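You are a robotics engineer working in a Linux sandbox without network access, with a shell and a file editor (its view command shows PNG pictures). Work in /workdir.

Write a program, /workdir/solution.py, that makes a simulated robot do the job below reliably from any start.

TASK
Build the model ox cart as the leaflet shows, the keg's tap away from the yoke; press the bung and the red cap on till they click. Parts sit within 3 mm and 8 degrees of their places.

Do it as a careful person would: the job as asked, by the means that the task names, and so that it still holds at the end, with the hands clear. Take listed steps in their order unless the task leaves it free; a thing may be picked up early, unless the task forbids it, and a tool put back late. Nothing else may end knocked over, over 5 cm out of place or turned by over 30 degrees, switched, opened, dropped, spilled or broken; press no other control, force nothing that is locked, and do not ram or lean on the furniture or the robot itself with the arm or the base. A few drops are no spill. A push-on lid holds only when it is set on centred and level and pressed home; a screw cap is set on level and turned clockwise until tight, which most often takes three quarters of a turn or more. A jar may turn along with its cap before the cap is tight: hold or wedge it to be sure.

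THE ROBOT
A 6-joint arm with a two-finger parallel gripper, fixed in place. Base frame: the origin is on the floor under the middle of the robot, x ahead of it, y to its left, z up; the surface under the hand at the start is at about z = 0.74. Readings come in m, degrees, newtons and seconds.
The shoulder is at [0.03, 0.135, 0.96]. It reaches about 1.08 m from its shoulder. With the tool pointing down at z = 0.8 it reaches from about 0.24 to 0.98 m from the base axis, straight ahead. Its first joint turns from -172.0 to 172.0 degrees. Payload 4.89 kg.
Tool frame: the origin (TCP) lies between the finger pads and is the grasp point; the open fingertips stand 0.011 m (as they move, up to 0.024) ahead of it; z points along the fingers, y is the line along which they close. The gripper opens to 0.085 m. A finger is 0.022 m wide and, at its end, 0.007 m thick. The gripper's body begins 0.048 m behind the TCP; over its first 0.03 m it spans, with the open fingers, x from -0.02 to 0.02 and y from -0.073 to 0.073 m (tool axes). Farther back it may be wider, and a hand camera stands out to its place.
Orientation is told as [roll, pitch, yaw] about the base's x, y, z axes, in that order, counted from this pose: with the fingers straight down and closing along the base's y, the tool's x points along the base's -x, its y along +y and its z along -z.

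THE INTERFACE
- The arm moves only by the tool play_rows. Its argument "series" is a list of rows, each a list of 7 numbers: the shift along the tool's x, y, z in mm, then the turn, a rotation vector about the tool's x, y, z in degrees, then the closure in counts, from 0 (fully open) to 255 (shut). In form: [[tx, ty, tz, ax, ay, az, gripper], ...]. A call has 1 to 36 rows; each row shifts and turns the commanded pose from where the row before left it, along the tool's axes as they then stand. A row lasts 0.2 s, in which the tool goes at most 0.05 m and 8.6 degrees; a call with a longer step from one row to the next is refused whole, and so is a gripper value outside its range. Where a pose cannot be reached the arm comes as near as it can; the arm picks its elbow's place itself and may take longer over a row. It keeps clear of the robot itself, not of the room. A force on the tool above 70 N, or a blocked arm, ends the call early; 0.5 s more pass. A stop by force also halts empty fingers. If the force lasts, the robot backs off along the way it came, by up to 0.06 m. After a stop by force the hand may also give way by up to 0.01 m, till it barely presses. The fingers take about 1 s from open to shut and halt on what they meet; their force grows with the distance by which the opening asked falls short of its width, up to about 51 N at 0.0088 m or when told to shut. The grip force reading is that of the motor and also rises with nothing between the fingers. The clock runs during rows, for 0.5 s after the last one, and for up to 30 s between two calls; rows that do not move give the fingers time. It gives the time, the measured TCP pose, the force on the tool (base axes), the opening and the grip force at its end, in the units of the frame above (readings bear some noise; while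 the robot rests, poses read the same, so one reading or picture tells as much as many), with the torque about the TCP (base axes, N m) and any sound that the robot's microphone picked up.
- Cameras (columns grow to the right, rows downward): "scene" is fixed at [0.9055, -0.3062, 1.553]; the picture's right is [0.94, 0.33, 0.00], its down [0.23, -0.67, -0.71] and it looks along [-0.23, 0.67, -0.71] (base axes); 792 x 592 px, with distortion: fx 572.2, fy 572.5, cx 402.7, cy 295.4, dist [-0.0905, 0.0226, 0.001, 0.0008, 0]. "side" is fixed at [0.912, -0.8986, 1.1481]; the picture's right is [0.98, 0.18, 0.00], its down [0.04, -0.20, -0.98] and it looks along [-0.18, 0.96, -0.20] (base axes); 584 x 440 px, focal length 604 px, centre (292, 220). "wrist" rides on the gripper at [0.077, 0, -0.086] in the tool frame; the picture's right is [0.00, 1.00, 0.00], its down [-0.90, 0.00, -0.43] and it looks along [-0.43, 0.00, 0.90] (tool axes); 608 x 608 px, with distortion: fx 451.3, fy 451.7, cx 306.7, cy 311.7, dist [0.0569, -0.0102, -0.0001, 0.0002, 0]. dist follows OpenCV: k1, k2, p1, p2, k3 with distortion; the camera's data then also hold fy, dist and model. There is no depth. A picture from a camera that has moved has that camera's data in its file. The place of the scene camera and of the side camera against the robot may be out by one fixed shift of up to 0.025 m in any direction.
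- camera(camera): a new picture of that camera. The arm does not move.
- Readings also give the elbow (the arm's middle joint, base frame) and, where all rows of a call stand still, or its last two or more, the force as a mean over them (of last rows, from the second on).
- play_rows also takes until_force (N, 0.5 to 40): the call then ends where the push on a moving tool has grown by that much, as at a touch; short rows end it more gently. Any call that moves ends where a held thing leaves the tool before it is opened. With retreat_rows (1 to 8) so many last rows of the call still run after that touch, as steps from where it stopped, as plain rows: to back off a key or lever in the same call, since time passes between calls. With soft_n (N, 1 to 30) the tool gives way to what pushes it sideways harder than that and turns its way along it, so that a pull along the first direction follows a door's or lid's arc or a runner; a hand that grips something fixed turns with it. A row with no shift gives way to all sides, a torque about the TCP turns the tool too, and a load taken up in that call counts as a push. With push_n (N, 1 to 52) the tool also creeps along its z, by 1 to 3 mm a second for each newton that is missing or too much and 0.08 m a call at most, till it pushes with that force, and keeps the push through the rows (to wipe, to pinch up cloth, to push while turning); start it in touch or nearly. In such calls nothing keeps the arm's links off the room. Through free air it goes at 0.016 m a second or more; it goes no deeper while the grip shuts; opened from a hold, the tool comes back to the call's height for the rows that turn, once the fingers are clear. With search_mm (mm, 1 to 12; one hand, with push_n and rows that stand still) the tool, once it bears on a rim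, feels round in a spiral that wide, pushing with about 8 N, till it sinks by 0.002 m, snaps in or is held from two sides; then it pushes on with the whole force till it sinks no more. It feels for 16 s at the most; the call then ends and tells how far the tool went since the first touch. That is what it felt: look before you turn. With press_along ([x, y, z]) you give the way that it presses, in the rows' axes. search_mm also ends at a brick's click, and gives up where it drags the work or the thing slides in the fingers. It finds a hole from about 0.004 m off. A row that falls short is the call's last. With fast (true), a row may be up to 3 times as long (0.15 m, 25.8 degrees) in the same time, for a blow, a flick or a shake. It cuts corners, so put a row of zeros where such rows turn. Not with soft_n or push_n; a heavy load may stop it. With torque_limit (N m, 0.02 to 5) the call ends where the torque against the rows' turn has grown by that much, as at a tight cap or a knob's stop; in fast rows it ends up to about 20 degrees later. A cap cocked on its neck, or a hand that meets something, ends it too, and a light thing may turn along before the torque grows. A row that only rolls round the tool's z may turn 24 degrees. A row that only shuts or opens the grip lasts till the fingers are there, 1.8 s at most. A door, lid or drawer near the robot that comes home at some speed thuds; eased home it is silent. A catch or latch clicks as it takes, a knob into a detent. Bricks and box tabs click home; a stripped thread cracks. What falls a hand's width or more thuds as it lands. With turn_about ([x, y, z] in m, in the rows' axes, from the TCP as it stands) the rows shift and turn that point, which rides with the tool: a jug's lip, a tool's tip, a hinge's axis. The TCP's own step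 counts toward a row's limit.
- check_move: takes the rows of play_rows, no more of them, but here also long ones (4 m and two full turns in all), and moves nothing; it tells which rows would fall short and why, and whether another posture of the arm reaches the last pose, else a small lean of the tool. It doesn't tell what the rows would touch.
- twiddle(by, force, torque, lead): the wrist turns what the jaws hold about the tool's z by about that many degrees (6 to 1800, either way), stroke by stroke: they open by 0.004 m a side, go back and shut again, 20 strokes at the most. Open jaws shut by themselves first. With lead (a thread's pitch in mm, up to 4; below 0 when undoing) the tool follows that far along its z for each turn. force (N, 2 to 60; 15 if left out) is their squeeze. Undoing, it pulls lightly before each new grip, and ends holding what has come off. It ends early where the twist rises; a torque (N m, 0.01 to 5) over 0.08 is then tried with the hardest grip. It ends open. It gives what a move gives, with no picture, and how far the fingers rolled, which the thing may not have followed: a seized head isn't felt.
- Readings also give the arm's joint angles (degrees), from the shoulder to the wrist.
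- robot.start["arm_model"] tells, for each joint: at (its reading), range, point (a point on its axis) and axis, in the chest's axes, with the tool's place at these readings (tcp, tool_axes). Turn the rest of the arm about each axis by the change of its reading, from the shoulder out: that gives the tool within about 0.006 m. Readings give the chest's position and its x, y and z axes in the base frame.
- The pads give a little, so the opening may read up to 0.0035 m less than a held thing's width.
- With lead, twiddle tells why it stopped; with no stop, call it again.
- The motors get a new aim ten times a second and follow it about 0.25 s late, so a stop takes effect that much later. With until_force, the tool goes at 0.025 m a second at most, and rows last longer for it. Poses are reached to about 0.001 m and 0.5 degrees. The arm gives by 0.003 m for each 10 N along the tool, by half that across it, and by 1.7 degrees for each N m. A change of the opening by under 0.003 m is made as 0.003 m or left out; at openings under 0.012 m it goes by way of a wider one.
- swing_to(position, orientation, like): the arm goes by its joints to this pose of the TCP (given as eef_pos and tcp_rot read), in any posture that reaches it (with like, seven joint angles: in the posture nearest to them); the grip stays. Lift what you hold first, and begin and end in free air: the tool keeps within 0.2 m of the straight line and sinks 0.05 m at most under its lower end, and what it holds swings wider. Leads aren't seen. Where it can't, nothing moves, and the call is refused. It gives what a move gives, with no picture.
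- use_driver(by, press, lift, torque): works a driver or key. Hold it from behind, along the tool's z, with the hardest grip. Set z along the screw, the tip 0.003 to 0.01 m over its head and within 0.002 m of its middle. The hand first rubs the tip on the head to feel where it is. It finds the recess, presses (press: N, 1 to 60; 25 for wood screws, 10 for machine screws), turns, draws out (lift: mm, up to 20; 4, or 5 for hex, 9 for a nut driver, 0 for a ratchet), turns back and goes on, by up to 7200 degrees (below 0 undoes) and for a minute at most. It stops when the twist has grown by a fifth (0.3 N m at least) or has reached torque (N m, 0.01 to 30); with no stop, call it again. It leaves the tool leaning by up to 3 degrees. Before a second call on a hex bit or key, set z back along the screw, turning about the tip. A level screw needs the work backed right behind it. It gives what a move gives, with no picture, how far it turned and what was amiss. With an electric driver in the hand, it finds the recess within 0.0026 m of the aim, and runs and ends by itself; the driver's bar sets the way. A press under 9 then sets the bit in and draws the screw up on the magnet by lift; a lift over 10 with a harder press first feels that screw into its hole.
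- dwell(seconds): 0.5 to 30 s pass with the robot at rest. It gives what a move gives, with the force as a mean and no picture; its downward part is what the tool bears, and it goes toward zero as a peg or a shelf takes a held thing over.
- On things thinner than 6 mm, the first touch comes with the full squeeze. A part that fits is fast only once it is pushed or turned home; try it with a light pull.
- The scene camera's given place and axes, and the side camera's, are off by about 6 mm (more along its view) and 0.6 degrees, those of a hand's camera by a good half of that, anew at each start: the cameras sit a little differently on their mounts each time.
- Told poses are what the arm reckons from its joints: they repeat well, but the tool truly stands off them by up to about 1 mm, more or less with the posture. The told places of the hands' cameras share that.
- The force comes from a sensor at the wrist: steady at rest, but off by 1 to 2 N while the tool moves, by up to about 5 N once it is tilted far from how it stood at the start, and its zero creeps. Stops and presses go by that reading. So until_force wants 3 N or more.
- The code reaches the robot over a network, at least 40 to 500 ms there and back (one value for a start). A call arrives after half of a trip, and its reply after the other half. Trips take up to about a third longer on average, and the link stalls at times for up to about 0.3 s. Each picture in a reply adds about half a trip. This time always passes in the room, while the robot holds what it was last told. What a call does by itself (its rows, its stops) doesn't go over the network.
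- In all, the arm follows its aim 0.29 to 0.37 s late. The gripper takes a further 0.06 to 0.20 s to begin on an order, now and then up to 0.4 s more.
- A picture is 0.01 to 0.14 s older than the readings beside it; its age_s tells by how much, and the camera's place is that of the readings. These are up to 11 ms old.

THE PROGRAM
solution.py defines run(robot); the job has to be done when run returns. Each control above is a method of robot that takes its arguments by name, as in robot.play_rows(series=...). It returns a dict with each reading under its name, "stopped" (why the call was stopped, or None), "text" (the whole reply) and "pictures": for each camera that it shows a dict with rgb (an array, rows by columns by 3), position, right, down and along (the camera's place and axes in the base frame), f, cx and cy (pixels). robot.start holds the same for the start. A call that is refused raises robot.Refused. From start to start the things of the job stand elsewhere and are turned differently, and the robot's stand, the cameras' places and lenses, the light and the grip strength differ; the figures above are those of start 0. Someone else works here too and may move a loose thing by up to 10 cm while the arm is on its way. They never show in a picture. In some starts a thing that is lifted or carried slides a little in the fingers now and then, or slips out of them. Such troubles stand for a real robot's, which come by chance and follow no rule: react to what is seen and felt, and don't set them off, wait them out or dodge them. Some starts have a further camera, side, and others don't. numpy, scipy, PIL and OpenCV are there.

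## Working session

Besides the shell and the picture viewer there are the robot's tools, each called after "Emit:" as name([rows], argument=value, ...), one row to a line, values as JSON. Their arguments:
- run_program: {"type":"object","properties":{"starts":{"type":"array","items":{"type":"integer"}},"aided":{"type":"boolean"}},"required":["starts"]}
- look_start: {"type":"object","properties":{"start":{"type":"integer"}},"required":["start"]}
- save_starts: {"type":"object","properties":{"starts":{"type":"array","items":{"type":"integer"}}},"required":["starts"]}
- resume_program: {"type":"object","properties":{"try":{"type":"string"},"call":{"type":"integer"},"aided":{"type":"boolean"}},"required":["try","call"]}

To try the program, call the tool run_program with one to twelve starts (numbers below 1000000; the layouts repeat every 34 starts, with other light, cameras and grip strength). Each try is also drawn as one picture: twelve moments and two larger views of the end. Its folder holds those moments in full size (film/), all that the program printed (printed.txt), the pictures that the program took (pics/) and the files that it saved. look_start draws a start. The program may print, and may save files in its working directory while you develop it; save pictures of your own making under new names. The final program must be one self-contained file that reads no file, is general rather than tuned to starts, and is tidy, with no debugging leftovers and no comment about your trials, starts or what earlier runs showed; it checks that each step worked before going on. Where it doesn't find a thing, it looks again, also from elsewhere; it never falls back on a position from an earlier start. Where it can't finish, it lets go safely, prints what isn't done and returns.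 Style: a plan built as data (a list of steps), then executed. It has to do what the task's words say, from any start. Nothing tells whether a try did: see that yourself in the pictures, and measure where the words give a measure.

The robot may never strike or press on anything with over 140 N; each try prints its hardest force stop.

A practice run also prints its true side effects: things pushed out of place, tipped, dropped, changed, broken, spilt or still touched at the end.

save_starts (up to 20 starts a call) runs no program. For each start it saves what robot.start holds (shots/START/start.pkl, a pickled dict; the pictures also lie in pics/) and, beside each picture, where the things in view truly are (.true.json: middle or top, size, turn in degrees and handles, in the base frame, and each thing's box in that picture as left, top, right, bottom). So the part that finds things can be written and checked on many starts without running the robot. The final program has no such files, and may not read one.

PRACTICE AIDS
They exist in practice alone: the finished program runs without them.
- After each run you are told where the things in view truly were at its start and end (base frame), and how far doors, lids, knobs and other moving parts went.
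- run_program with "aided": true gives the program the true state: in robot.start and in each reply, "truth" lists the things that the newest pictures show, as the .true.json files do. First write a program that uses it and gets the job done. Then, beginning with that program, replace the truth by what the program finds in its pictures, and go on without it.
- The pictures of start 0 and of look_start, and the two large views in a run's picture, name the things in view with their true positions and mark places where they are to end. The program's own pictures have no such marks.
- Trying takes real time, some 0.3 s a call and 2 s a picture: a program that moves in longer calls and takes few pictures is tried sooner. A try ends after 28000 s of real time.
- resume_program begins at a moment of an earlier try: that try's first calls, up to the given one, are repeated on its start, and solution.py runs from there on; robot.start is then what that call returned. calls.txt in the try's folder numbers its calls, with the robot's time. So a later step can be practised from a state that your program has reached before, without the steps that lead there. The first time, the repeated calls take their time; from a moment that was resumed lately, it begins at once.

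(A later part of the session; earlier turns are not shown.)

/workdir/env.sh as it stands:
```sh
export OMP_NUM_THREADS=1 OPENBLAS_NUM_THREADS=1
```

```bash
cd /workdir && cat src/b_shape.py src/f_arm.py; cat fl.py; cat rv.py
```

```text
# ---------------------------------------------------------------- shapes

# Each paint's tint against the table's, in the light and in shade: the means, spreads and correlations of
# log R/G, log G/B and log brightness.
TINTS = {
    "table": [((0.00, 0.00, -0.05), (0.025, 0.025, 0.22), (0.7, -0.2, 0.0)),
              ((-0.03, -0.06, -0.46), (0.022, 0.025, 0.2), (0.6, 0.2, 0.2))],
    "white": [((-0.14, -0.18, 0.1), (0.025, 0.03, 0.35), (0.7, -0.1, -0.1))],
    "blue": [((-0.45, -0.37, -0.1), (0.09, 0.045, 0.3), (0.8, 0.2, 0.2)),
             ((-0.4, -0.33, -0.95), (0.15, 0.09, 0.26), (0.85, 0.6, 0.6))],
    "bed": [((0.26, 0.00, -0.23), (0.07, 0.06, 0.22), (0.85, -0.4, -0.2)),
            ((0.27, 0.03, -1.0), (0.12, 0.13, 0.43), (0.9, -0.6, -0.5))],
    "dark": [((0.15, -0.08, -0.6), (0.08, 0.06, 0.3), (0.8, -0.6, -0.4)),
             ((0.34, 0.12, -1.47), (0.17, 0.17, 0.37), (0.8, -0.6, -0.3))],
    "iron": [((-0.04, -0.11, -0.89), (0.07, 0.09, 0.3), (0.85, -0.1, 0.0)),
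             ((-0.07, -0.17, -1.08), (0.055, 0.045, 0.28), (0.7, -0.4, -0.2))],
    "pale": [((-0.04, 0.06, 0.2), (0.042, 0.045, 0.22), (0.8, -0.5, -0.4)),
             ((-0.01, 0.09, -0.38), (0.04, 0.042, 0.26), (0.7, -0.1, 0.1))],
    "oak": [((0.14, 0.28, -0.15), (0.042, 0.093, 0.25), (0.8, -0.5, -0.4)),
            ((0.17, 0.29, -0.79), (0.065, 0.12, 0.36), (0.9, -0.5, -0.5))],
    "brass": [((0.11, 0.48, -0.65), (0.07, 0.185, 0.4), (0.7, -0.75, -0.7)),
              ((0.21, 0.64, -1.13), (0.09, 0.22, 0.24), (0.6, -0.6, -0.5))],
    "red": [((0.8, -0.11, -0.45), (0.15, 0.055, 0.25), (0.4, -0.75, -0.5)),
            ((0.71, 0.03, -1.06), (0.18, 0.09, 0.28), (-0.1, -0.2, -0.4))],
}
PAINTS = list(TINTS)


def lying(z, y=Z, at=(0, 0, 0)):
    """A pose for a primitive whose own z axis runs along z."""
    return pose(at, axes(z, y))


def circle(radius, n=24):
    a = 2 * np.pi * (np.arange(n) + 0.5) / n
    return radius * np.c_[np.cos(a), np.sin(a)]


def rectangle(x0, x1, y0, y1):
    return np.array([[x0, y0], [x1, y0], [x1, y1], [x0, y1]], float)


def mirrored(half):
    """An anticlockwise outline from its right half, given from the bottom up."""
    half = np.array(half, float)
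    return np.r_[half, half[::-1] * [-1, 1]]


def creases(hull):
    """Points along the edges of a convex solid, a few millimetres apart."""
    found = [hull.points[hull.vertices]]
    for face, (corners, neighbours) in enumerate(zip(hull.simplices, hull.neighbors)):
        for k, other in enumerate(neighbours):
            if other > face and hull.equations[face, :3] @ hull.equations[other, :3] < 0.9999:
                a, b = hull.points[np.delete(corners, k)]
                found.append(np.linspace(a, b, int(np.linalg.norm(b - a) / 4) + 2)[1:-1])
    found = np.concatenate(found)
    return found[np.unique(np.round(found / 2.5), axis=0, return_index=True)[1]]


def speckle(hull, spacing):
    """Points strewn evenly over the faces of a convex solid, with their normals."""
    a, b, c = hull.points[hull.simplices].transpose(1, 0, 2)
    areas = np.cumsum(np.linalg.norm(np.cross(b - a, c - a), axis=1) / 2)
    face = np.searchsorted(areas, np.arange(0.5 * spacing ** 2, areas[-1], spacing ** 2))
    u, v = (np.arange(len(face))[:, None] * step % 1 for step in (0.7549, 0.5698))
    u, v = np.where(u + v > 1, 1 - u, u), np.where(u + v > 1, 1 - v, v)
    return np.c_[a[face] + u * (b - a)[face] + v * (c - a)[face], hull.equations[face, :3]]


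class Shape:
    """A thing as convex solids (for hiding and touching) and edges (for finding it in pictures)."""

    def __init__(self):
        self.solids, self.paints, self.lines = [], [], []

    def solid(self, points, paint=None, T=np.eye(4)):
        self.solids.append(apply(T, points))
        self.paints.append(paint)

    def line(self, T, a, b, n1, n2, sharp):
        """Edges from a to b between faces with normals n1 and n2. Unless sharp they show only in outline."""
        R = T[:3, :3]
        n1, n2 = (np.broadcast_to(n, np.shape(a)) @ R.T for n in (n1, n2))
        self.lines.append(np.c_[apply(T, a), apply(T, b), n1, n2, np.broadcast_to(sharp, len(a))])

    def prism(self, outline, lo, hi, paint=None, T=np.eye(4), seen=True):
        outline = np.array(outline, float)
        low, high = (np.c_[outline, np.full(len(outline), z)] for z in (lo, hi))
        side = unit(np.cross(np.roll(low, -1, 0) - low, Z))
        before = np.roll(side, 1, 0)
        if seen:
            self.line(T, low, np.roll(low, -1, 0), side, -Z, True)
            self.line(T, high, np.roll(high, -1, 0), side, Z, True)
            self.line(T, low, high, before, side, (before * side).sum(1) < 0.85)
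        pieces = [outline]
        if np.cross(before, side)[:, 2].min() < -1e-6:
            pieces, after, xs = [], np.roll(outline, -1, 0), np.unique(outline[:, 0])
            for x0, x1 in zip(xs, xs[1:]):
                spans = [(a, b) for a, b in zip(outline, after) if min(a[0], b[0]) <= x0 and max(a[0], b[0]) >= x1]
                pieces.append([(x, a[1] + (b[1] - a[1]) * (x - a[0]) / (b[0] - a[0]))
                               for a, b in spans for x in (x0, x1)])
        for piece in pieces:
            self.solid([(x, y, z) for x, y in piece for z in (lo, hi)], paint, T)

    def box(self, x, y, z, paint=None, T=np.eye(4), seen=True):
        self.prism(rectangle(*x, *y), *z, paint, T, seen)

    def lathe(self, profile, paint=None, T=np.eye(4), n=24, rings=None, seen=True):
        """A convex turned piece from (radius, z) pairs; rings names the corners that show as edges."""
        profile = np.array(profile, float)
        hoops = [np.c_[circle(r, n), np.full(n, z)] for r, z in profile]
        self.solid(np.concatenate([h[::2] for h in hoops]), paint, T)
        if not seen:
            return
        out = unit(np.c_[circle(1, n) + np.roll(circle(1, n), -1, 0), np.zeros(n)])
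        normals = [unit(dz * out - dr * Z) for dr, dz in np.diff(profile, axis=0)]
        normals = [np.tile(-Z, (n, 1))] + normals + [np.tile(Z, (n, 1))]
        for i, hoop in enumerate(hoops):
            sharp = normals[i][0] @ normals[i + 1][0] < 0.5 if rings is None else i in rings
            self.line(T, hoop, np.roll(hoop, -1, 0), normals[i], normals[i + 1], sharp)
            if i:
                self.line(T, hoops[i - 1], hoop, normals[i], np.roll(normals[i], 1, 0), False)

    def rim(self, points, normal, T=np.eye(4)):
        """The rim of a hole."""
        self.line(T, points, np.roll(points, -1, 0), normal, normal, True)

    def opening(self, outline, z, T=np.eye(4)):
        self.rim(np.c_[outline, np.full(len(outline), z)], Z, T)

    def bore(self, radius, x, y, barrel, T):
        """The rim of a hole down z into a barrel of that radius which lies along x."""
        xy = circle(radius, 16)
        points = np.c_[xy + (x, y), np.sqrt(barrel ** 2 - xy[:, 1] ** 2)]
        self.rim(points, unit((points - (0, y, 0)) * (0, 1, 1)), T)

    def done(self):
        self.edges = np.concatenate(self.lines) if self.lines else np.zeros((0, 13))
        hulls = [ConvexHull(s) for s in self.solids]
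        faces = [np.unique(np.round(h.equations, 4), axis=0) for h in hulls]
        self.planes = np.concatenate(faces).astype(np.float32)
        self.first = np.cumsum([0] + [len(f) for f in faces[:-1]])
        self.corners = np.concatenate(self.solids)
        self.lo, self.hi = self.corners.min(0), self.corners.max(0)
        self.middle = (self.lo + self.hi) / 2
        self.radius = np.linalg.norm(self.corners - self.middle, axis=1).max()
        self.cloud = np.concatenate([creases(h) for h in hulls])
        spacing = np.sqrt(sum(h.area for h in hulls) / 600)
        dots = [speckle(h, spacing) for h in hulls]
        paints = np.repeat([PAINTS.index(p) if p else -1 for p in self.paints], [len(d) for d in dots])
        dots = np.concatenate(dots)
        bare = (self.distance(dots[:, :3] + 0.3 * dots[:, 3:]) > 0) & (paints >= 0)
        self.dots, self.normals, self.paint = dots[bare, :3], dots[bare, 3:], paints[bare]
        return self

    def repaint(self, paint, where):
        self.paint[where(*self.dots.T)] = PAINTS.index(paint)
        return self

    def distance(self, points):
        """A lower bound of each point's distance, below zero inside."""
        d = points.astype(np.float32) @ self.planes[:, :3].T + self.planes[:, 3]
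        return np.maximum.reduceat(d, self.first, 1).min(1)

    def hides(self, points, eye, grown=-0.25):
        """Which points this shape hides from the eye."""
        hidden = np.zeros(len(points), bool)
        way = unit(eye - points)
        near = np.linalg.norm(np.cross(way, self.middle - points), axis=1) < self.radius + abs(grown)
        if near.any():
            height = points[near].astype(np.float32) @ self.planes[:, :3].T + (self.planes[:, 3] - np.float32(grown))
            rate = way[near].astype(np.float32) @ self.planes[:, :3].T + np.float32(1e-9)
            reach = -height / rate
            enter = np.maximum.reduceat(np.where(rate < 0, reach, 0), self.first, 1)
            leave = np.minimum.reduceat(np.where(rate > 0, reach, 1e4), self.first, 1)
            far = np.linalg.norm(eye - points[near], axis=1)[:, None]
            hidden[near] = ((leave > np.maximum(enter, 0) + 0.2) & (enter < far)).any(1)
        return hidden

    def samples(self, eye, spacing):
        """Points on the edges that face the eye: edge numbers, places along them, and whether in outline."""
        a, b, n1, n2, sharp = np.split(self.edges, [3, 6, 9, 12], 1)
        way = unit(eye - (a + b) / 2)
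        f1, f2 = (n1 * way).sum(1), (n2 * way).sum(1)
        outline = f1 * f2 <= 0
        use = np.flatnonzero(outline | (sharp[:, 0] > 0) & (np.maximum(f1, f2) > 0.2))
        ends = np.r_[0, np.cumsum(np.linalg.norm(np.cross(b[use] - a[use], way[use]), axis=1))]
        along = np.arange(spacing / 2, ends[-1], spacing)
        i = np.searchsorted(ends, along) - 1
        return use[i], (along - ends[i]) / (ends[i + 1] - ends[i]), outline[use[i]]


def gaps(points, things, limit):
    """Each point's distance from the nearest of the things, which are (shape, pose) pairs, up to a limit."""
    found = np.full(len(points), float(limit))
    for shape, T in things:
        local = (points - T[:3, 3]) @ T[:3, :3]
        near = np.all((local > shape.lo - limit) & (local < shape.hi + limit), 1)
        if near.any():
            found[near] = np.minimum(found[near], shape.distance(local[near]))
    return found


# ---------------------------------------------------------------- moving the arm

# How far the arm gives for each newton, along the tool's axes.
GIVE = np.array([0.25, 0.25, 0.45])


class Setback(Exception):
    """Something went otherwise than planned; the step can be tried again."""


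class Blocked(Setback):
    """No way was found for the arm, so it has not moved."""


class Room:
    """The things that the robot has to keep clear of."""

    def __init__(self, kinematics, bodies):
        self.kinematics, self.bodies = kinematics, bodies
        self.clouds = [apply(T, shape.cloud) for shape, T in bodies]
        self.boxes = np.array([(c.min(0), c.max(0)) for c in self.clouds]).reshape(-1, 2, 3)

    def around(self, points, limit):
        lo, hi = points.min(0) - limit, points.max(0) + limit
        return np.flatnonzero(np.all((self.boxes[:, 0] < hi) & (self.boxes[:, 1] > lo), 1))

    def gap(self, shape, T, limit=20):
        corners = apply(T, shape.corners)
        near = self.around(corners, limit)
        if not len(near):
            return limit
        return min(gaps(np.concatenate([self.clouds[i] for i in near]), [(shape, T)], limit).min(),
                   gaps(corners, [self.bodies[i] for i in near], limit).min())

    def clearance(self, tool, opening, load=None):
        """The least distance of the arm, the hand and its load (shape, pose in the hand) from everything else."""
        q = self.kinematics.joints(tool)
        if np.isnan(q[0]):
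            return -np.inf
        elbow, first, second, third = self.kinematics.links(q)[1]
        balls = np.concatenate([np.linspace(a, b, 6) for a, b in [
            ((elbow + first) / 2, first), (first + 0.2 * (first - second), second),
            (second + 0.2 * (second - third), third), (third - 20 * tool[:3, 2], third + 40 * tool[:3, 2])]])
        found = [gaps(balls, [self.bodies[i] for i in self.around(balls, 80)], 80).min() - 58,
                 balls[:, 2].min() - TABLE - 62]
        for shape, T in [(hand_shape(round(opening)), tool)] + ([(load[0], tool @ load[1])] if load else []):
            height = (shape.corners @ T[2, :3]).min() + T[2, 3] - TABLE
            found += [self.gap(shape, T), height + 4 * (height > 0.85)]
        return min(found)


def paced(path, longest=44.0, count=1):
    """Poses along a path over 0..1, one for each row, that start and stop gently."""
    while True:
        s = np.linspace(0, 1, count + 1)
        poses = [path(x) for x in 0.25 * s + 0.75 * s * s * (3 - 2 * s)]
        worst = max(max(d / longest, a / 7.8) for d, a in map(apart, poses, poses[1:]))
        if worst <= 1:
            return poses[1:]
        count = int(count * min(worst, 3)) + 1


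def route(room, A, B, opening, load=None):
    """Rows' poses from A to B: up as far as needed, across by the joints, and down. None if there is no way."""
    kinematics = room.kinematics

    def clear(poses, margin):
        middles = [between(a, b, 0.5) for a, b in zip(poses, poses[1:])]
        return all(room.clearance(T, opening, load) >= margin for T in poses + middles)

    def lifts(T):
        """Poses above T for as long as the way up is free, drawn in to stay in reach, or back from under something."""
        margin = min(room.clearance(T, opening, load) - 1, 3)
        found = [T]
        while found[-1][2, 3] < TABLE + 400 and len(found) < 24:
            ups = [shifted(found[-1], 25 * Z - pull * unit(T[:3, 3] * (1, 1, 0))) for pull in (0, 10, 25, 50, -25)]
            ups += [shifted(found[-1], -25 * T[:3, 2]), shifted(found[-1], Z - 25 * unit(T[:3, 2] * (1, 1, 0)))]
            up = next((U for U in ups if kinematics.joints(U)[2] > 18 and clear([found[-1], U], margin)), None)
            if up is None:
                break
            found.append(up)
        return found

    def leg(poses):
        def along(s):
            i = min(int(s), len(poses) - 2)
            return between(poses[i], poses[i + 1], s - i)

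        return paced(lambda s: along(s * (len(poses) - 1))) if len(poses) > 1 else []

    if np.isnan(kinematics.joints(np.array([A, B]))).any():
        return None
    ups, downs = lifts(A), lifts(B)
    lowest = 180 if np.linalg.norm((A - B)[:2, 3]) > 150 else 0
    for height in TABLE + np.arange(lowest, 420, 30):
        i, j = (min(np.searchsorted([T[2, 3] for T in side], height), len(side) - 1) for side in (ups, downs))
        qa, qb = kinematics.joints(np.array([ups[i], downs[j]]))
        across = paced(lambda s: kinematics.links(qa + s * (qb - qa))[0])
        if clear([ups[i]] + across, 8 if len(across) < 4 else 16):
            return leg(ups[:i + 1]) + across + leg(downs[j::-1])
    return None


class Arm:
    """Drives the robot, and keeps track of the pose that it was last told (aim) and the one that it reads (at)."""

    def __init__(self, robot):
        self.robot, self.kinematics, self.clicked = robot, Kinematics(robot.start), False
        self.shift, self.twist = np.zeros(3), np.eye(4)
        self.read(robot.start)
        self.aim, self.closure = self.at, 0

    def reckon_from(self, T):
        """Takes T for the pose in which the tool stands, and corrects the readings by as much from now on."""
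        self.shift, self.twist = (T - self.told)[:3, 3], pose(R=self.told[:3, :3].T @ T[:3, :3])
        self.at, self.aim = T, T @ inv(self.at) @ self.aim

    def read(self, reply):
        self.told, self.opening = told_pose(reply), 1000 * reply["gripper_width"]
        self.at = shifted(self.told @ self.twist, self.shift)
        self.force = np.array(reply["contact_force"])
        self.listen(reply)

    def listen(self, reply):
        self.clicked |= bool(re.search("heard:.*(snap|click)", reply["text"]))

    def picture(self):
        reply = self.robot.camera(camera="wrist")
        self.listen(reply)
        return reply["pictures"]["wrist"]

    def play(self, poses, **options):
        """Runs through the poses, one a row, and tells whether it got to the end."""
        for first in range(0, len(poses), 36):
            some = poses[first:first + 36]
            steps = [self.twist @ inv(a) @ b @ inv(self.twist) for a, b in zip([self.aim] + some, some)]
            rows = [[*D[:3, 3].tolist(), *rotvec(D[:3, :3]).tolist(), self.closure] for D in steps]
            try:
                reply = self.robot.play_rows(series=rows, **options)
            except self.robot.Refused as refusal:
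                raise Setback(f"the robot refused a move: {refusal}")
            self.read(reply)
            if reply["stopped"] or "out of reach" in reply["text"]:
                self.aim = self.at
                return False
            self.aim = some[-1]
        return True

    def follow(self, poses, wary=0):
        """A move through free air, which over its last wary millimetres would end at a touch."""
        first = max([0] + [i + 1 for i, T in enumerate(poses) if apart(T, poses[-1])[0] >= wary])
        if wary:
            arrived = self.play(poses[:first]) and self.play(poses[first:] + poses[-1:], until_force=12)
        else:
            arrived = self.play(poses + poses[-1:])
        if not arrived:
            raise Setback("the arm was stopped on its way")
        far, turned = apart(self.aim, self.at)
        if far > 1.6 or turned > 0.8:
            self.aim = self.at
        else:
            self.aim = between(self.aim, self.at, 0.3)

    def line(self, T, longest=30.0):
        self.follow(paced(lambda s: between(self.aim, T, s), longest))

    def feel(self, T, force, step=2.5):
        """Goes straight to T in short rows, and tells whether it met something on the way."""
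        far, turned = apart(self.aim, T)
        count = int(max(far / step, turned / 2)) + 1
        return not self.play([between(self.aim, T, (i + 1) / count) for i in range(count)] + [T], until_force=force)

    def bear(self, force):
        """Shifts the aim by as much as the arm gives, so that the force on the tool comes to read as asked."""
        R = self.aim[:3, :3]
        self.play([shifted(self.aim, R @ (GIVE * (R.T @ (self.force - force))))] * 3)

    def open_to(self, opening):
        closure = int(np.clip(round((85.3 - opening) / 0.3355), 0, 255))
        if closure != self.closure:
            self.closure = closure
            self.play([self.aim])

    def shut(self):
        self.closure = 255
        self.play([self.aim, self.aim])
import sys,glob,json
from final_v1 import *
from PIL import Image
def load(run,idx,F,bodies,opening=85):
    fs=sorted(glob.glob(f'runs/{run}/pics/*_wrist.json'),key=lambda f:int(f.split('/')[-1].split('_')[0])); out=[]
    for i in idx:
        f=fs[i]; p=json.load(open(f)); p['rgb']=np.array(Image.open(f[:-4]+'png').convert('RGB')); C=camera_pose(p)
        tool=C@inv(pose((77,0,-86),axes((-.43,0,.9),(-.9,0,-.43)))); w=View(p,C,tool,[(hand_shape(opening,False),tool)]); best=[]
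        for d in [(0,0,0),(4,0,0),(-4,0,0),(0,4,0),(0,-4,0)]:
            G=fit(SHAPES['frame'],shifted(F,np.array(d,float)),[w],stiffness((5,5,5,.8,.8,.8)),bodies,(10,8,5,3,2,2),F); best.append((agreement(SHAPES['frame'],G,[w],bodies)[0],G))
        a,G=max(best,key=lambda b:b[0]); D=F@inv(G); w.T=D@w.T; w.blockers=[(hand_shape(opening,False),D@tool)]; out.append(w)
    return out
if __name__=='__main__':
    np.set_printoptions(precision=1,suppress=True)
    F=pose((577,522,TABLE),turn(Z,-48)); bodies=[(SHAPES[s.kind],F@s.place) for s in PLAN if s.action=='fit' and s.kind in('wheel','pin','saddle','keg')]
    allb=bodies+[(SHAPES['frame'],F)]; B=SHAPES['bung']
    for idx,at in [((148,149),(-45,41,104)),((148,149),(-45,-41,104)),((153,154),(-45,0,168.5)),((162,163),(-45,0,168.5)),((205,206,207),(-45,0,168.5)),((153,),(-45,0,168.5)),((154,),(-45,0,168.5))]:
        V=load('036_start1011',idx,F,bodies); r=[]
        for name,T in [('up0',pose(at)),('up4',pose(at+4*Z)),('up8',pose(at+8*Z)),('flip',pose(at+17*Z,turn(X,180)))]:
            best=[]
            for d in [(0,0,0),(3,0,0),(-3,0,0),(0,3,0),(0,-3,0)]:
                U=fit(B,F@shifted(T,np.array(d,float)),V,stiffness((3,3,2,5,5,5)),allb); best.append((agreement(B,U,V,allb)[0],U))
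            a,U=max(best,key=lambda b:b[0]); r.append(f'{name} {a:.2f} {(inv(F)@U)[:3,3]-T[:3,3]}')
        print(idx,' | '.join(r))
from fake import *
def getrun(r): return sorted(glob.glob(f'/workdir/runs/{int(str(r).split("_")[0]):03d}_start{str(r).split("_")[1] if "_" in str(r) else "*"}'))[0]
def pic(run,n):
    p=pickle.load(open(f'{run}/mine/{n}.pkl','rb')); p['rgb']=cv2.imdecode(p['rgb'],1); return p
def events(run): return pickle.load(open(f'{run}/ev.pkl','rb'))
def restore(run,e,table=True):
    b=Builder(Fake(0)); sc=b.scene; sc.mount,sc.told=e['mount'],e['told']; sc.arm.opening=e['opening']
    sc.things=[Thing(k,T) for k,T,h in e['things']]
    for t,(k,T,h) in zip(sc.things,e['things']): t.host=sc.things[h] if h is not None else None
    sc.held=sc.things[e['held']] if e['held'] is not None else None; sc.in_hand=e['in_hand']
    b.done={n:sc.things[i] for n,i in e['fitted'].items()}
    if os.path.exists(f'{run}/pal.pkl'): sc.palette=pickle.load(open(f'{run}/pal.pkl','rb')).astype('f4')
    if table: sc.within_table=lambda p: table_of(run)(p)
    return b,sc
@functools.cache
def table_of(run):
    f=f'{run}/table.npy'; g=np.c_[np.mgrid[-150:1250:2.5,-250:1150:2.5].reshape(2,-1).T+1,np.zeros(560*560)]
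    if not os.path.exists(f):
        e=[e for e in events(run) if e['tag']=='survey'][0]; b,sc=restore(run,e,False)
        np.save(f,table_map([sc.view(pic(run,i)) for i in range(1,e['pic']+1)],sc.bodies(),sc.palette)(g).reshape(560,560).astype('f2'))
    w=np.load(f).astype('f4'); return lambda p: w[tuple(np.int32((p[...,:2]-(-150,-250))/2.5).clip(0,559).T)]
def overlay(sc,v,s=1.5,extra=(),box=None):
    im=cv2.resize((v.image[:,:,::-1]//32).astype("u1"),None,fx=s,fy=s,interpolation=cv2.INTER_CUBIC)
    B=sc.bodies()+([(sc.held.shape,v.tool@sc.in_hand)] if sc.held else [])+list(extra)
    for i,(S,T) in enumerate(B+[(pads_shape(round(sc.arm.opening,1)),v.tool)]):
        bl=v.blockers
        if i==len(B): v.blockers=[]
        t=Trace(S,T,v,B[:i]+B[i+1:],count=500).search(2); v.blockers=bl
        for u,o,c in zip(t.uv,t.offset,t.contrast):
            p=(u+.5)*s-.5; cv2.circle(im,(int(p[0]*16),int(p[1]*16)),11,(0,255,0) if abs(o)<1 and c>.05 else (255,0,255),-1,cv2.LINE_AA,4)
    if box: im=im[int(box[1]*s):int(box[3]*s),int(box[0]*s):int(box[2]*s)]
    return im
if __name__=='__main__':
    run=getrun(sys.argv[1]); E=events(run); ims=[]; s=float(os.environ.get('S',1.2)); box=eval(os.environ.get('BOX','None'))
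    for n in map(int,sys.argv[2:]):
        m=min([e['pic'] for e in E if e['pic']>=n] or [E[-1]['pic']]); e=[e for e in E if e['pic']==m][-1]
        b,sc=restore(run,e); v=sc.view(pic(run,n))
        ims.append(overlay(sc,v,s,[(SHAPES[e['kind']],e['T'])] if e['tag']=='spot' and e['T'] is not None else [],box) if not os.environ.get('RAW') else cv2.resize((v.image[:,:,::-1]//32).astype("u1"),None,fx=s,fy=s))
    sheet(ims,'v/a.png',int(os.environ.get('C',2 if len(ims) in (2,4) else 3)),1,sys.argv[2:])
```

```bash
cd /workdir && cat src/h_scene.py; cat src/z_dev.py
```

```text
# ---------------------------------------------------------------- keeping track of the table

KIT = {"keg": 1, "saddle": 2, "pin": 2, "bung": 1, "cap": 1}
MIDDLE, SPAN = np.array([520.0, 520.0, TABLE]), 750

# Sweeps over the table: the hand's distance from the robot, its bearing, its yaw against that bearing, its slant.
SWEEPS = [
    [(500, b, 0, 0) for b in (80, 48, 16)] + [(790, b, 0, 0) for b in range(2, 85, 16)]
    + [(700, b, 0, 35) for b in (68, 52, 36, 20)],
    [(800, b, 90, 0) for b in range(65, -20, -16)] + [(560, b, 70, 0) for b in (-15, 10, 35, 60)]
    + [(560, b, -90, 0) for b in (100, 75, 50, 25)] + [(800, b, -90, 0) for b in range(25, 100, 16)],
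]


class Thing:
    """Something on the table, the host that it sits in or on, if any, and whether its pose is in doubt."""

    def __init__(self, kind, T, host=None):
        self.kind, self.shape, self.T, self.host, self.doubted = kind, SHAPES[kind], T, host, False

    def rides(self, other):
        return self.host is not None and (self.host is other or self.host.rides(other))

    @property
    def middle(self):
        return apply(self.T, self.shape.middle)


def looking(yaw, slant=0):
    """The hand pointing down, slanted the way that its camera looks."""
    return turn(Z, yaw) @ TOOL_DOWN @ turn(Y, -slant)


def pads_view(pictures, mount, opening):
    """The mean of some pictures, in which only the fingers stay sharp, with the camera placed to fit their pads."""
    view = View(dict(pictures[0], rgb=sum(np.float32(p["rgb"]) for p in pictures) / len(pictures)), mount)
    pads, here, trials = pads_shape(opening), np.eye(4), []
    shifts = np.array([pose(mount[:3, :3] @ v) for v in np.mgrid[-13:14, -13:14, -20:21].reshape(3, -1).T])
    stiff = stiffness((3, 3, 3, 0.5, 0.5, 0.5))
    for roll in np.linspace(-1.6, 1.6, 9):
        view.T = mount @ pose(R=turn(Z, roll))
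        view.T = inv(shifts[Trace(pads, here, view).support(shifts).argmax()]) @ view.T
        view.T = inv(fit(pads, here, [view], stiff, (), (6, 4, 3, 2, 2), pivot=view.T[:3, 3])) @ view.T
        trials.append((agreement(pads, here, [view])[0], view.T))
    view.T, view.tool = max(trials, key=lambda t: t[0])[1], here
    return view


def adjusted(mount, sights):
    """Refines the camera's mount together with the poses of sights, each a (shape, pose, views, others, spread)."""
    first, poses = [mount] + [s[1] for s in sights], [mount] + [s[1] for s in sights]
    stiff = 1 / np.square(np.concatenate([(4, 4, 4, 0.7, 0.7, 0.7)] + [s[4] for s in sights]))
    for reach in (6, 4, 3, 2, 2):
        H, g = np.diag(stiff), stiff * np.concatenate([offset(T, U, 0 * X) for T, U in zip(poses, first)])
        for number, (shape, _, views, others, _) in enumerate(sights, 1):
            for view in views:
                view.T = view.tool @ poses[0]
                trace = Trace(shape, poses[number], view, others).search(reach)
                miss, weight, points, across = trace.errors(poses[number], max(1.5, 1.2 * reach))
                J = np.zeros((len(miss), len(stiff)))
                J[:, :6] = -gradient(points, across, view.T[:3, 3]) @ np.kron(np.eye(2), view.tool[:3, :3])
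                J[:, 6 * number:6 * number + 6] = gradient(points, across, poses[number][:3, 3])
                weight = weight / (0.6 * reach) ** 2
                H, g = H + J.T @ (J * weight[:, None]), g + J.T @ (weight * miss)
        poses = [nudged(T, step) for T, step in zip(poses, np.linalg.solve(H, g).reshape(-1, 6))]
    return poses


def table_map(views, bodies, palette):
    """A function that tells how far places lie within the known part of the table.

    That is the outline round all the things and, beside it, the wood on whose grain the views agree at table height.
    """
    cell, count, corner = 2.5, 560, np.array([-150, -250, TABLE])
    sums = np.zeros((4, count, count), np.float32)
    for view in views:
        bare = ~view.covered(view.blockers + bodies)
        image = np.float32(np.dstack([np.log(view.image.mean(2) + 100), palette[view.code(), 0], bare]))
        grey, wood, seen = cv2.split(view.from_above(cv2.GaussianBlur(image, (0, 0), 1.2), corner, cell, count))
        grain = np.clip(cv2.GaussianBlur(grey, (0, 0), 0.6) - cv2.GaussianBlur(grey, (0, 0), 2), -0.02, 0.02)
        sums += cv2.erode(np.float32(seen > 0.99), np.ones((9, 9))) * np.array([grain, grain ** 2, wood, seen])
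    grain, power, wood, seen = sums
    shared, own = grain ** 2 - power, (seen - 1).clip(0) * power
    shared, own, wood, seen = (cv2.blur(a, (17, 17)) for a in (shared, own, wood, seen))
    known = np.zeros((count, count), np.uint8)
    corners = np.concatenate([apply(T, shape.corners) for shape, T in bodies])
    cv2.fillConvexPoly(known, cv2.convexHull(np.int32((corners - corner)[:, :2] / cell)), 1)

    def depth(mask):
        return cell * cv2.distanceTransform(mask, cv2.DIST_L2, 5)

    known |= (shared > 0.5 * own + 1e-7) & (wood > 0.75 * seen) & (depth(1 - known) < 170)
    known = np.uint8(depth(np.uint8(depth(1 - known) < 35)) > 35)
    within = depth(known) - depth(1 - known)
    return lambda places: within.T[tuple(np.int32((places - corner)[..., :2] / cell).clip(0, count - 1).T)]


class Scene:
    """What is known of the things, and the looking that keeps it up to date."""

    def __init__(self, robot):
        self.arm = Arm(robot)
        self.waypoint = self.arm.aim
        self.told = self.mount = inv(self.arm.at) @ camera_pose(robot.start["pictures"]["wrist"])
        self.things, self.decoys, self.faint = [], [], []
        self.palette = self.within_table = self.held = self.in_hand = None

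    def all(self, *kinds):
        return [t for t in self.things if t.kind in kinds]

    def bodies(self, *without):
        return [(t.shape, t.T) for t in self.things if t not in without and t is not self.held]

    def family(self, thing):
        return [t for t in self.things if t is thing or t.rides(thing)]

    def room(self, without=None):
        return Room(self.arm.kinematics, self.bodies(*self.family(without), *self.family(self.held)))

    def move(self, thing, T):
        for rider in self.things:
            if rider.host is thing:
                self.move(rider, T @ inv(thing.T) @ rider.T)
        thing.T = T

    def travel(self, T, wary=0):
        if np.isnan(self.arm.kinematics.joints(self.arm.aim)[0]):
            self.arm.line(self.waypoint)
        load = self.held and (self.held.shape, self.in_hand)
        poses = route(self.room(), self.arm.aim, T, self.arm.opening, load)
        if poses is None:
            raise Blocked("there is no free way for the arm")
        self.arm.follow(poses, wary)
        self.waypoint = T

    def view(self, picture):
        tool = camera_pose(picture) @ inv(self.told)
        return View(picture, tool @ self.mount, tool, [(hand_shape(round(self.arm.opening), False), tool)])

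    def picture(self):
        """Takes a picture. The arm's readings are made to agree with its place, from which things are measured."""
        picture = self.arm.picture()
        self.arm.reckon_from(camera_pose(picture) @ inv(self.told))
        return picture

    def look(self):
        return self.view(self.picture())

    def tour(self, stops):
        """Pictures from those of some tool poses that the arm can get to."""
        pictures = []
        for T in stops:
            try:
                self.travel(T)
            except Blocked:
                continue
            self.arm.open_to(85)
            pictures.append(self.picture())
        return pictures

    def sweep(self, number):
        return self.tour([pose(reach * heading(at) + (TABLE + 320) * Z, looking(at + yaw, slant))
                          for reach, at, yaw, slant in SWEEPS[number % len(SWEEPS)]])

    def vantages(self, thing, count, distance, slants=(0, 20)):
        """Tool poses from which the camera has a good look at a thing, from different sides."""
        room, others, target, options = self.room(), self.bodies(thing), thing.middle, []
        for yaw, slant, more in itertools.product(range(0, 360, 30), slants, (0, 70, 150)):
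            R = looking(yaw, slant)
            along = R @ self.mount[:3, :3] @ unit((0, -0.1, 1))
            T = pose(target - (distance + more) * along - R @ self.mount[:3, 3], R)
            roll = rotvec(R @ self.arm.aim[:3, :3].T)[2]
            options.append((0.6 * self.arm.kinematics.strain(T) + more / 50 + roll ** 2 / 4e4, T, along))
        points = apply(thing.T, thing.shape.dots[::12])

        @functools.cache
        def flaw(number):
            T = options[number][1]
            if room.clearance(T, 85) < 19:
                return np.inf
            hidden = np.zeros(len(points), bool)
            for shape, U in others:
                hidden |= shape.hides(apply(inv(U), points), apply(inv(U) @ T, self.mount[:3, 3]))
            return 10 * hidden.mean()

        chosen = []
        for _ in range(count):
            costs = [cost + sum(max(0, 50 - angle(along, options[c][2])) / 7 for c in chosen)
                     for cost, _, along in options]
            best = (np.inf, None)
            for number in np.argsort(costs):
                if costs[number] < best[0] and number not in chosen:
                    best = min(best, (costs[number] + flaw(number), number), key=lambda b: b[0])
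            if best[1] is not None:
                chosen.append(best[1])
        return [options[number][1] for number in chosen]

    def views_of(self, thing, count, distance, slants=(0, 20)):
        return [self.view(p) for p in self.tour(self.vantages(thing, count, distance, slants))]

    def spot(self, kind, views, centre=MIDDLE, span=SPAN, thing=None):
        """The merit and the pose of a thing in the views: of a known one, or else of one more of its kind."""
        others = self.bodies(*self.family(thing))
        fixtures = [(t.shape, t.T) for t in self.all("frame", *RACKS) if kind in PINCHES]
        fallen = bool(thing and fixtures and (thing.doubted or kind == "cap"))
        starts = [thing.T] if thing else []
        starts += guesses(kind, views, others, fixtures, self.palette, centre, span, fallen)
        if fallen and kind == "bung":
            starts += outlines_on((SHAPES["frame"], self.all("frame")[0].T), kind, views)
            starts += [keg.T @ U for keg in self.all("keg") if keg.host for U in AT_BUNG_HOLE]

        def possible(T):
            sunk = kind == "bung" and (gaps(apply(T, SHAPES[kind].dots), others, 2) < -1.5).mean() > 0.25
            return not sunk and all(np.linalg.norm(apply(T, SHAPES[kind].middle) - d) > 15 for d in self.decoys)

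        return best_fit(kind, starts, views, others, self.palette, possible)

    def add_fixtures(self, views):
        for kind in ("frame", *RACKS):
            if not self.all(kind):
                value, T = self.spot(kind if kind == "frame" else "full " + kind, views)
                if value > 0.38:
                    rack = Thing(kind, T)
                    self.things += [rack] + [Thing(RACKS[kind], T @ U, rack) for _, U in SEATS.get(RACKS.get(kind), [])]
        for _ in range(2 - len(self.all("leaflet"))):
            others = self.bodies()
            hems = guesses("hem", views, others, [], self.palette, MIDDLE, SPAN)
            found = [leaflet_at(hem, views, others, self.palette) for hem in hems]
            value, T = max(found, key=lambda f: f[0], default=(0, None))
            if value > 0.35:
                self.things.append(Thing("leaflet", T))

    def add_parts(self, views):
        for kind, count in KIT.items():
            for _ in range(count - len(self.all(kind))):
                value, T = self.spot(kind, views)
                self.things.append(Thing(kind, T if value > 0.3 else pose(MIDDLE - 100 * Z)))

    def calibrate(self, pads, views):
        fixtures = self.all("frame", *RACKS)
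        sights = [(t.shape, t.T, views, self.bodies(t), (5, 5, 1, 0.05, 0.05, 3)) for t in fixtures]
        sights.append((pads_shape(round(self.arm.opening, 1)), np.eye(4), [pads], (), (0.6, 0.6, 0.3, 0.2, 0.15, 0.4)))
        mount, *poses, shift = adjusted(self.mount, sights)
        for thing, T in zip(fixtures, poses):
            self.move(thing, T)
        for view in views:
            view.T = view.tool @ mount
        self.mount, self.told = inv(shift) @ mount, inv(shift) @ self.told

    def survey(self):
        """Finds how the camera sits, the cart's frame, the racks, the leaflets and the loose parts."""
        pictures = self.sweep(0)
        pads = pads_view(pictures, self.told, round(self.arm.opening, 1))
        self.mount, self.things, views = pads.T, [], []
        for number in range(1, len(SWEEPS) + 1):
            views += [self.view(p) for p in pictures]
            self.palette = palette_from(views)
            self.add_fixtures(views)
            missing = [kind for kind in ("frame", *RACKS) if not self.all(kind)]
            if not missing:
                break
            if number == len(SWEEPS):
                raise Setback(f"the {missing[0]} is not to be seen")
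            pictures = self.sweep(number)
        views += self.views_of(self.all("frame")[0], 4, 340, [0])
        self.calibrate(pads, views)
        self.add_parts(views)
        self.within_table = table_map(views, self.bodies(), self.palette)

    def inspect(self, thing, wary=True):
        """Looks at a thing from close by. Gives the views if it is where it was thought to be, or near it."""
        for _ in range(2):
            slants = (0, 20, 40) if thing.doubted else (0, 20)
            views = self.views_of(thing, 3 if thing.kind == "keg" else 2, 170 + 1.1 * thing.shape.radius, slants)
            value, T = self.spot(thing.kind, views, thing.middle, 125, thing)
            if value < 0.5 or agreement(thing.shape, T, views, self.bodies(thing))[1] < 40:
                return None
            moved = np.linalg.norm(apply(T, thing.shape.middle) - thing.middle)
            if wary and thing.kind == "bung" and value < 0.74 and (thing.doubted or moved > 12):
                # The dark nooks of the cart can look much like the bung, so a faint likeness is kept for the last.
                self.faint.append((value, T))
                return None
            self.move(thing, T)
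            if moved < 35:
                break
        thing.doubted = False
        return views

    def locate(self, thing):
        """Looks for a thing where it was last, then round about, then all over the table. Gives close views of it."""
        self.decoys, self.faint, last = [], [], thing.T
        if close := self.inspect(thing):
            return close
        thing.doubted, rounds = True, [(3, 400, (0, 25)), (5, 330, [35])]
        for number in range(len(rounds) + len(SWEEPS)):
            if number < len(rounds):
                views, region = self.views_of(thing, *rounds[number]), (thing.middle, 320)
            else:
                views, region = [self.view(p) for p in self.sweep(number + 1)], (MIDDLE, SPAN)
            for _ in range(3):
                value, T = self.spot(thing.kind, views, *region, thing)
                if value < 0.35:
                    break
                self.move(thing, T)
                decoys, self.decoys = self.decoys, []
                if close := self.inspect(thing):
                    return close
                self.decoys = decoys + [apply(T, thing.shape.middle)]
                self.move(thing, last)
        self.decoys = []
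        for _, T in sorted(self.faint, key=lambda f: -f[0])[:3]:
            self.move(thing, T)
            if close := self.inspect(thing, wary=False):
                return close
        raise Setback(f"a {thing.kind} is not to be seen")

    def refresh(self):
        """Looks over the table for things that have been moved."""
        views = [self.view(p) for p in self.sweep(0)]
        for thing in self.things:
            loose = not thing.host and thing.kind != "leaflet"
            if loose and merit(thing.shape, thing.T, views, self.bodies(thing), self.palette) < 0.4:
                value, T = self.spot(thing.kind, views, thing.middle, 130, thing)
                if value > 0.4:
                    self.move(thing, T)
        self.add_fixtures(views)

    def refit(self, thing, views, spread, others, reaches=(8, 5, 3, 2)):
        """Corrects a thing's pose from some views, and tells whether they show it there."""
        T = fit(thing.shape, thing.T, views, stiffness(spread), others, reaches)
        share, count = agreement(thing.shape, T, views, others)
        seen = share * count / (count + 8) > 0.6 or merit(thing.shape, T, views, others, self.palette) > 0.4
        if seen:
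            self.move(thing, T)
        return seen

    def free_places(self, part, count):
        """Bare bits of table, handy for the arm, on which a part can be laid down."""
        grid = np.c_[np.mgrid[0:1000:25, -100:1000:25].reshape(2, -1).T, np.full(40 * 44, TABLE)]
        inside = self.within_table(grid)
        space = np.min([gaps(grid + up * Z, self.bodies(part), 200) for up in (1, 60, 120)], 0) - part.shape.radius
        costs = np.abs(np.linalg.norm(grid[:, :2], axis=1) - 640) / 8 - np.minimum(space, 80)
        costs += np.linalg.norm(grid - part.middle, axis=1) / 12 - np.minimum(inside, 70 + part.shape.radius)
        costs[(space < 12) | (inside < 25 + part.shape.radius / 2)] = np.inf
        places = []
        while len(places) < count and costs.min() < np.inf:
            places.append(grid[costs.argmin()])
            costs[np.linalg.norm(grid - places[-1], axis=1) < 105] = np.inf
        return places


# ======== dev hooks
import pickle, time, traceback, os
def bearing(v): return np.degrees(np.arctan2(v[1], v[0]))
np.set_printoptions(precision=2, suppress=True, linewidth=200)
LOG = open('log.txt', 'w'); EV = []; T0 = time.time(); NP = [0]; B = [None]; NC = [0]
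def P(*a): print(f'[{NC[0]} p{NP[0]} {time.time()-T0:.0f}s]', *a, file=LOG, flush=True)
def d6(A, Bb): return np.r_[Bb[:3, 3] - A[:3, 3], rotvec(Bb[:3, :3] @ A[:3, :3].T)]
def wrap(cls, name):
    def deco(f):
        old = getattr(cls, name)
        setattr(cls, name, lambda self, *a, **k: f(old, self, *a, **k))
    return deco
def snap(tag, **k):
    sc = B[0].scene
    EV.append(dict(tag=tag, pic=NP[0], call=NC[0], mount=sc.mount, told=sc.told, opening=sc.arm.opening, in_hand=sc.in_hand, held=sc.things.index(sc.held) if sc.held else None,
                   fitted={n: sc.things.index(t) for n, t in B[0].done.items() if t in sc.things},
                   things=[(t.kind, t.T, sc.things.index(t.host) if t.host in sc.things else None) for t in sc.things], **k))
    pickle.dump(EV, open('ev.pkl', 'wb'))
AG = [0, 0]; _agreement = agreement
def agreement(shape, *a):
    r = _agreement(shape, *a)
    if B[0] and B[0].scene.held and shape is B[0].scene.held.shape: AG[:] = max(AG[0], r[0]), AG[1] + 1
    return r
class Spy:
    def __init__(s, r): s.r = r; s.start = r.start; s.Refused = r.Refused; s.truth = None
    def camera(s, **k):
        r = s.r.camera(**k); NP[0] += 1; NC[0] += 1; p = r['pictures'][k['camera']]; s.truth = r.get('truth')
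        os.makedirs('mine', exist_ok=True)
        pickle.dump(dict(p, rgb=cv2.imencode('.jpg', np.asarray(p['rgb']), [1, 98, cv2.IMWRITE_JPEG_SAMPLING_FACTOR, cv2.IMWRITE_JPEG_SAMPLING_FACTOR_444])[1], truth=s.truth), open(f'mine/{NP[0]}.pkl', 'wb')); return r
    def play_rows(s, **k):
        r = s.r.play_rows(**k); NC[0] += 1
        extra = [l for l in r['text'].split('\n') if not l.startswith(('t:', 'eef', 'tcp', 'contact', 'wrist', 'grip', 'joint', 'elbow', 'chest', 'mean', 'stopped in row', 'stops so far'))]
        if extra or (r['stopped'] and 'as was asked' not in r['stopped']): P('  TEXT', r['stopped'], extra, r['contact_force'])
        return r
@wrap(Builder, '__init__')
def _(old, s, robot): old(s, Spy(robot)); B[0] = s
@wrap(Scene, 'survey')
def _(old, s):
    old(s); P('survey', s.mount[:3, 3], s.arm.shift, [(t.kind, t.middle[:2].round().tolist()) for t in s.things if not t.host]); snap('survey'); pickle.dump(s.palette.astype('f2'), open('pal.pkl', 'wb'))
@wrap(Scene, 'spot')
def _(old, s, kind, views, *a, **k):
    v, T = old(s, kind, views, *a, **k); th = k.get('thing') or (a[2] if len(a) > 2 else None)
    P('  spot', kind, len(views), round(v, 2), '' if T is None else d6(th.T, T) if th else T[:3, 3].round()); snap('spot', kind=kind, n=len(views), T=T); return v, T
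@wrap(Scene, 'refit')
def _(old, s, thing, view, spread, others, *a):
    T = thing.T; ok = old(s, thing, view, spread, others, *a)
    P('  refit', thing.kind, ok, round(merit(thing.shape, thing.T, view, others, s.palette), 2), d6(T, thing.T)); snap('refit'); return ok
@wrap(Builder, 'take')
def _(old, s, part):
    move = s.move
    P('take', part.kind, part.middle, 'cost', round(move.cost, 1), 'tilt', round(angle(move.take.tool[:3, 2], -Z)), round(angle(move.put.tool[:3, 2], -Z)), move.grasp.pinch[:3], 'open', move.take.opening, move.put.opening)
    old(s, part); P('  held', round(s.arm.opening, 1), s.arm.force, d6(inv(move.grasp.T), s.scene.in_hand))
@wrap(Builder, 'nudge')
def _(old, s, part):
    F = s.scene.all('frame')[0].T; P('nudge', part.kind, apply(inv(F), part.middle)); snap('nudge'); r = old(s, part); P('  nudged', r, apply(inv(F), part.middle), s.arm.opening, round(angle(s.arm.aim[:3, 2], -Z))); return r
@wrap(Builder, 'plan_move')
def _(old, s, step, part, *a, **k):
    r = old(s, step, part, *a, **k)
    if k or not r: P('plan', step.kind, part.kind, k, bool(r), part.middle.round()); snap('plan')
    return r
@wrap(Builder, 'sight')
def _(old, s, *a):
    T = s.scene.in_hand; AG[:] = 0, 0; r = old(s, *a); P('  sight', round(AG[0], 2), AG[1], d6(T, s.scene.in_hand)); snap('sight'); return r
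@wrap(Arm, 'feel')
def _(old, s, T, force, *a):
    e = d6(s.aim, s.at); r = old(s, T, force, *a); P('  feel', force, r, 'before', e[:3], 'after', d6(T, s.at), s.force); return r
@wrap(Builder, 'sits')
def _(old, s, step, part, views):
    r = old(s, step, part, views); g = nearest_alike(part.kind, s.goal(step)[0], part.T); D = inv(g) @ part.T
    P('  sits', part.kind, r, round(merit(part.shape, part.T, views, s.scene.bodies(part), s.scene.palette), 2), D[:3, 3], rotvec(D[:3, :3])); snap('sits'); return r
@wrap(Arm, 'play')
def _(old, s, poses, **o):
    a = s.at; r = old(s, poses, **o)
    if 'push_n' in o: P('  push', o['push_n'], d6(a, s.at)[:3], s.force)
    return r
@wrap(Arm, 'bear')
def _(old, s, f):
    a = s.at; old(s, f); P('  bear', f, d6(a, s.at), s.force)
@wrap(Arm, 'reckon_from')
def _(old, s, T):
    d = d6(s.at, T); old(s, T)
    if np.abs(d[:3]).max() > 1.0 or np.abs(d[3:]).max() > 0.3: P('  reckon', d)
@wrap(Builder, 'build')
def _(old, s):
    r = old(s); snap('end'); return r
_run = run
def run(robot):
    try: _run(robot)
    except Exception: P(traceback.format_exc()); print(traceback.format_exc()[-600:])
    P('end')
_print = print
def print(*a, **k):
    _print(*a, **k)
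    if 'file' not in k:
        P('PRINT', *a)
        import sys
        if sys.exc_info()[0] and not issubclass(sys.exc_info()[0], Setback): P(traceback.format_exc()); _print('EXC')
```

```bash
cd /workdir && . ./env.sh && cat cs2.py && cat runs/036_start1011/printed.txt && python fl.py && python cs2.py 036_start1011 250 4 144 145 148 149 153 154 162 163
```

```text
import sys,glob,cv2,numpy as np
run,size,cols=sys.argv[1],int(sys.argv[2]),int(sys.argv[3]); fs=sorted(glob.glob(f'runs/{run}/pics/*_wrist.png'),key=lambda f:int(f.split('/')[-1].split('_')[0])); T=[]
for a in sys.argv[4:]:
    i=int(a); im=cv2.imread(fs[i])[130:510,114:494]; im=np.uint8(255*(im/255.)**0.7)
    t=cv2.resize(im,(size,size),interpolation=cv2.INTER_AREA); cv2.putText(t,a,(2,14),0,.5,(0,255,255),1); T.append(t)
T+=[np.zeros_like(T[0])]*(-len(T)%cols); cv2.imwrite('v/cs.png',np.vstack([np.hstack(T[i:i+cols]) for i in range(0,len(T),cols)]))
fit pin: the pin is not where it was
fit pin: the pin does not go in
press bung: the bung did not click
press bung: the bung did not click
press bung: the bung did not click
press bung: the bung did not click
The ox cart is built.
(148, 149) up0 0.27 [ 3.5 -2.7  0.4] | up4 0.24 [ 3.5 -2.  -0.3] | up8 0.33 [ 2.  -4.1 -1. ] | flip 0.22 [ 0.7 -0.6 -2.1]
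(148, 149) up0 0.35 [-1.9  0.  -1. ] | up4 0.36 [-4.1 -0.9 -1.8] | up8 0.34 [-3.9 -1.  -4.5] | flip 0.25 [-2.7 -0.8 -0.8]
(153, 154) up0 0.89 [-1.5 -0.3  2.1] | up4 0.90 [-1.5 -0.2 -1.8] | up8 0.74 [-1.3 -0.3 -4.8] | flip 0.88 [-0.3 -0.1  0.1]
(162, 163) up0 0.90 [-1.4  0.7  2.2] | up4 0.90 [-1.4  0.7 -1.8] | up8 0.89 [-1.4  0.7 -5.8] | flip 0.88 [-0.2  0.9  0.1]
(205, 206, 207) up0 0.87 [-1.1  0.8  1.8] | up4 0.87 [-1.1  0.8 -2.1] | up8 0.71 [-1.   0.7 -4.9] | flip 0.88 [ 0.3  1.3 -0.3]
(153,) up0 1.00 [-1.8 -0.2  1. ] | up4 1.00 [-1.3 -0.3 -1.3] | up8 1.00 [-1.  -0.4 -3.9] | flip 0.82 [-0.2 -0.1  0.4]
(154,) up0 0.81 [-1.1  0.2  1.7] | up4 0.80 [-1.5 -0.3 -1.3] | up8 0.76 [-2.3 -1.3 -3. ] | flip 0.95 [-0.6 -0.2  0.5]
```

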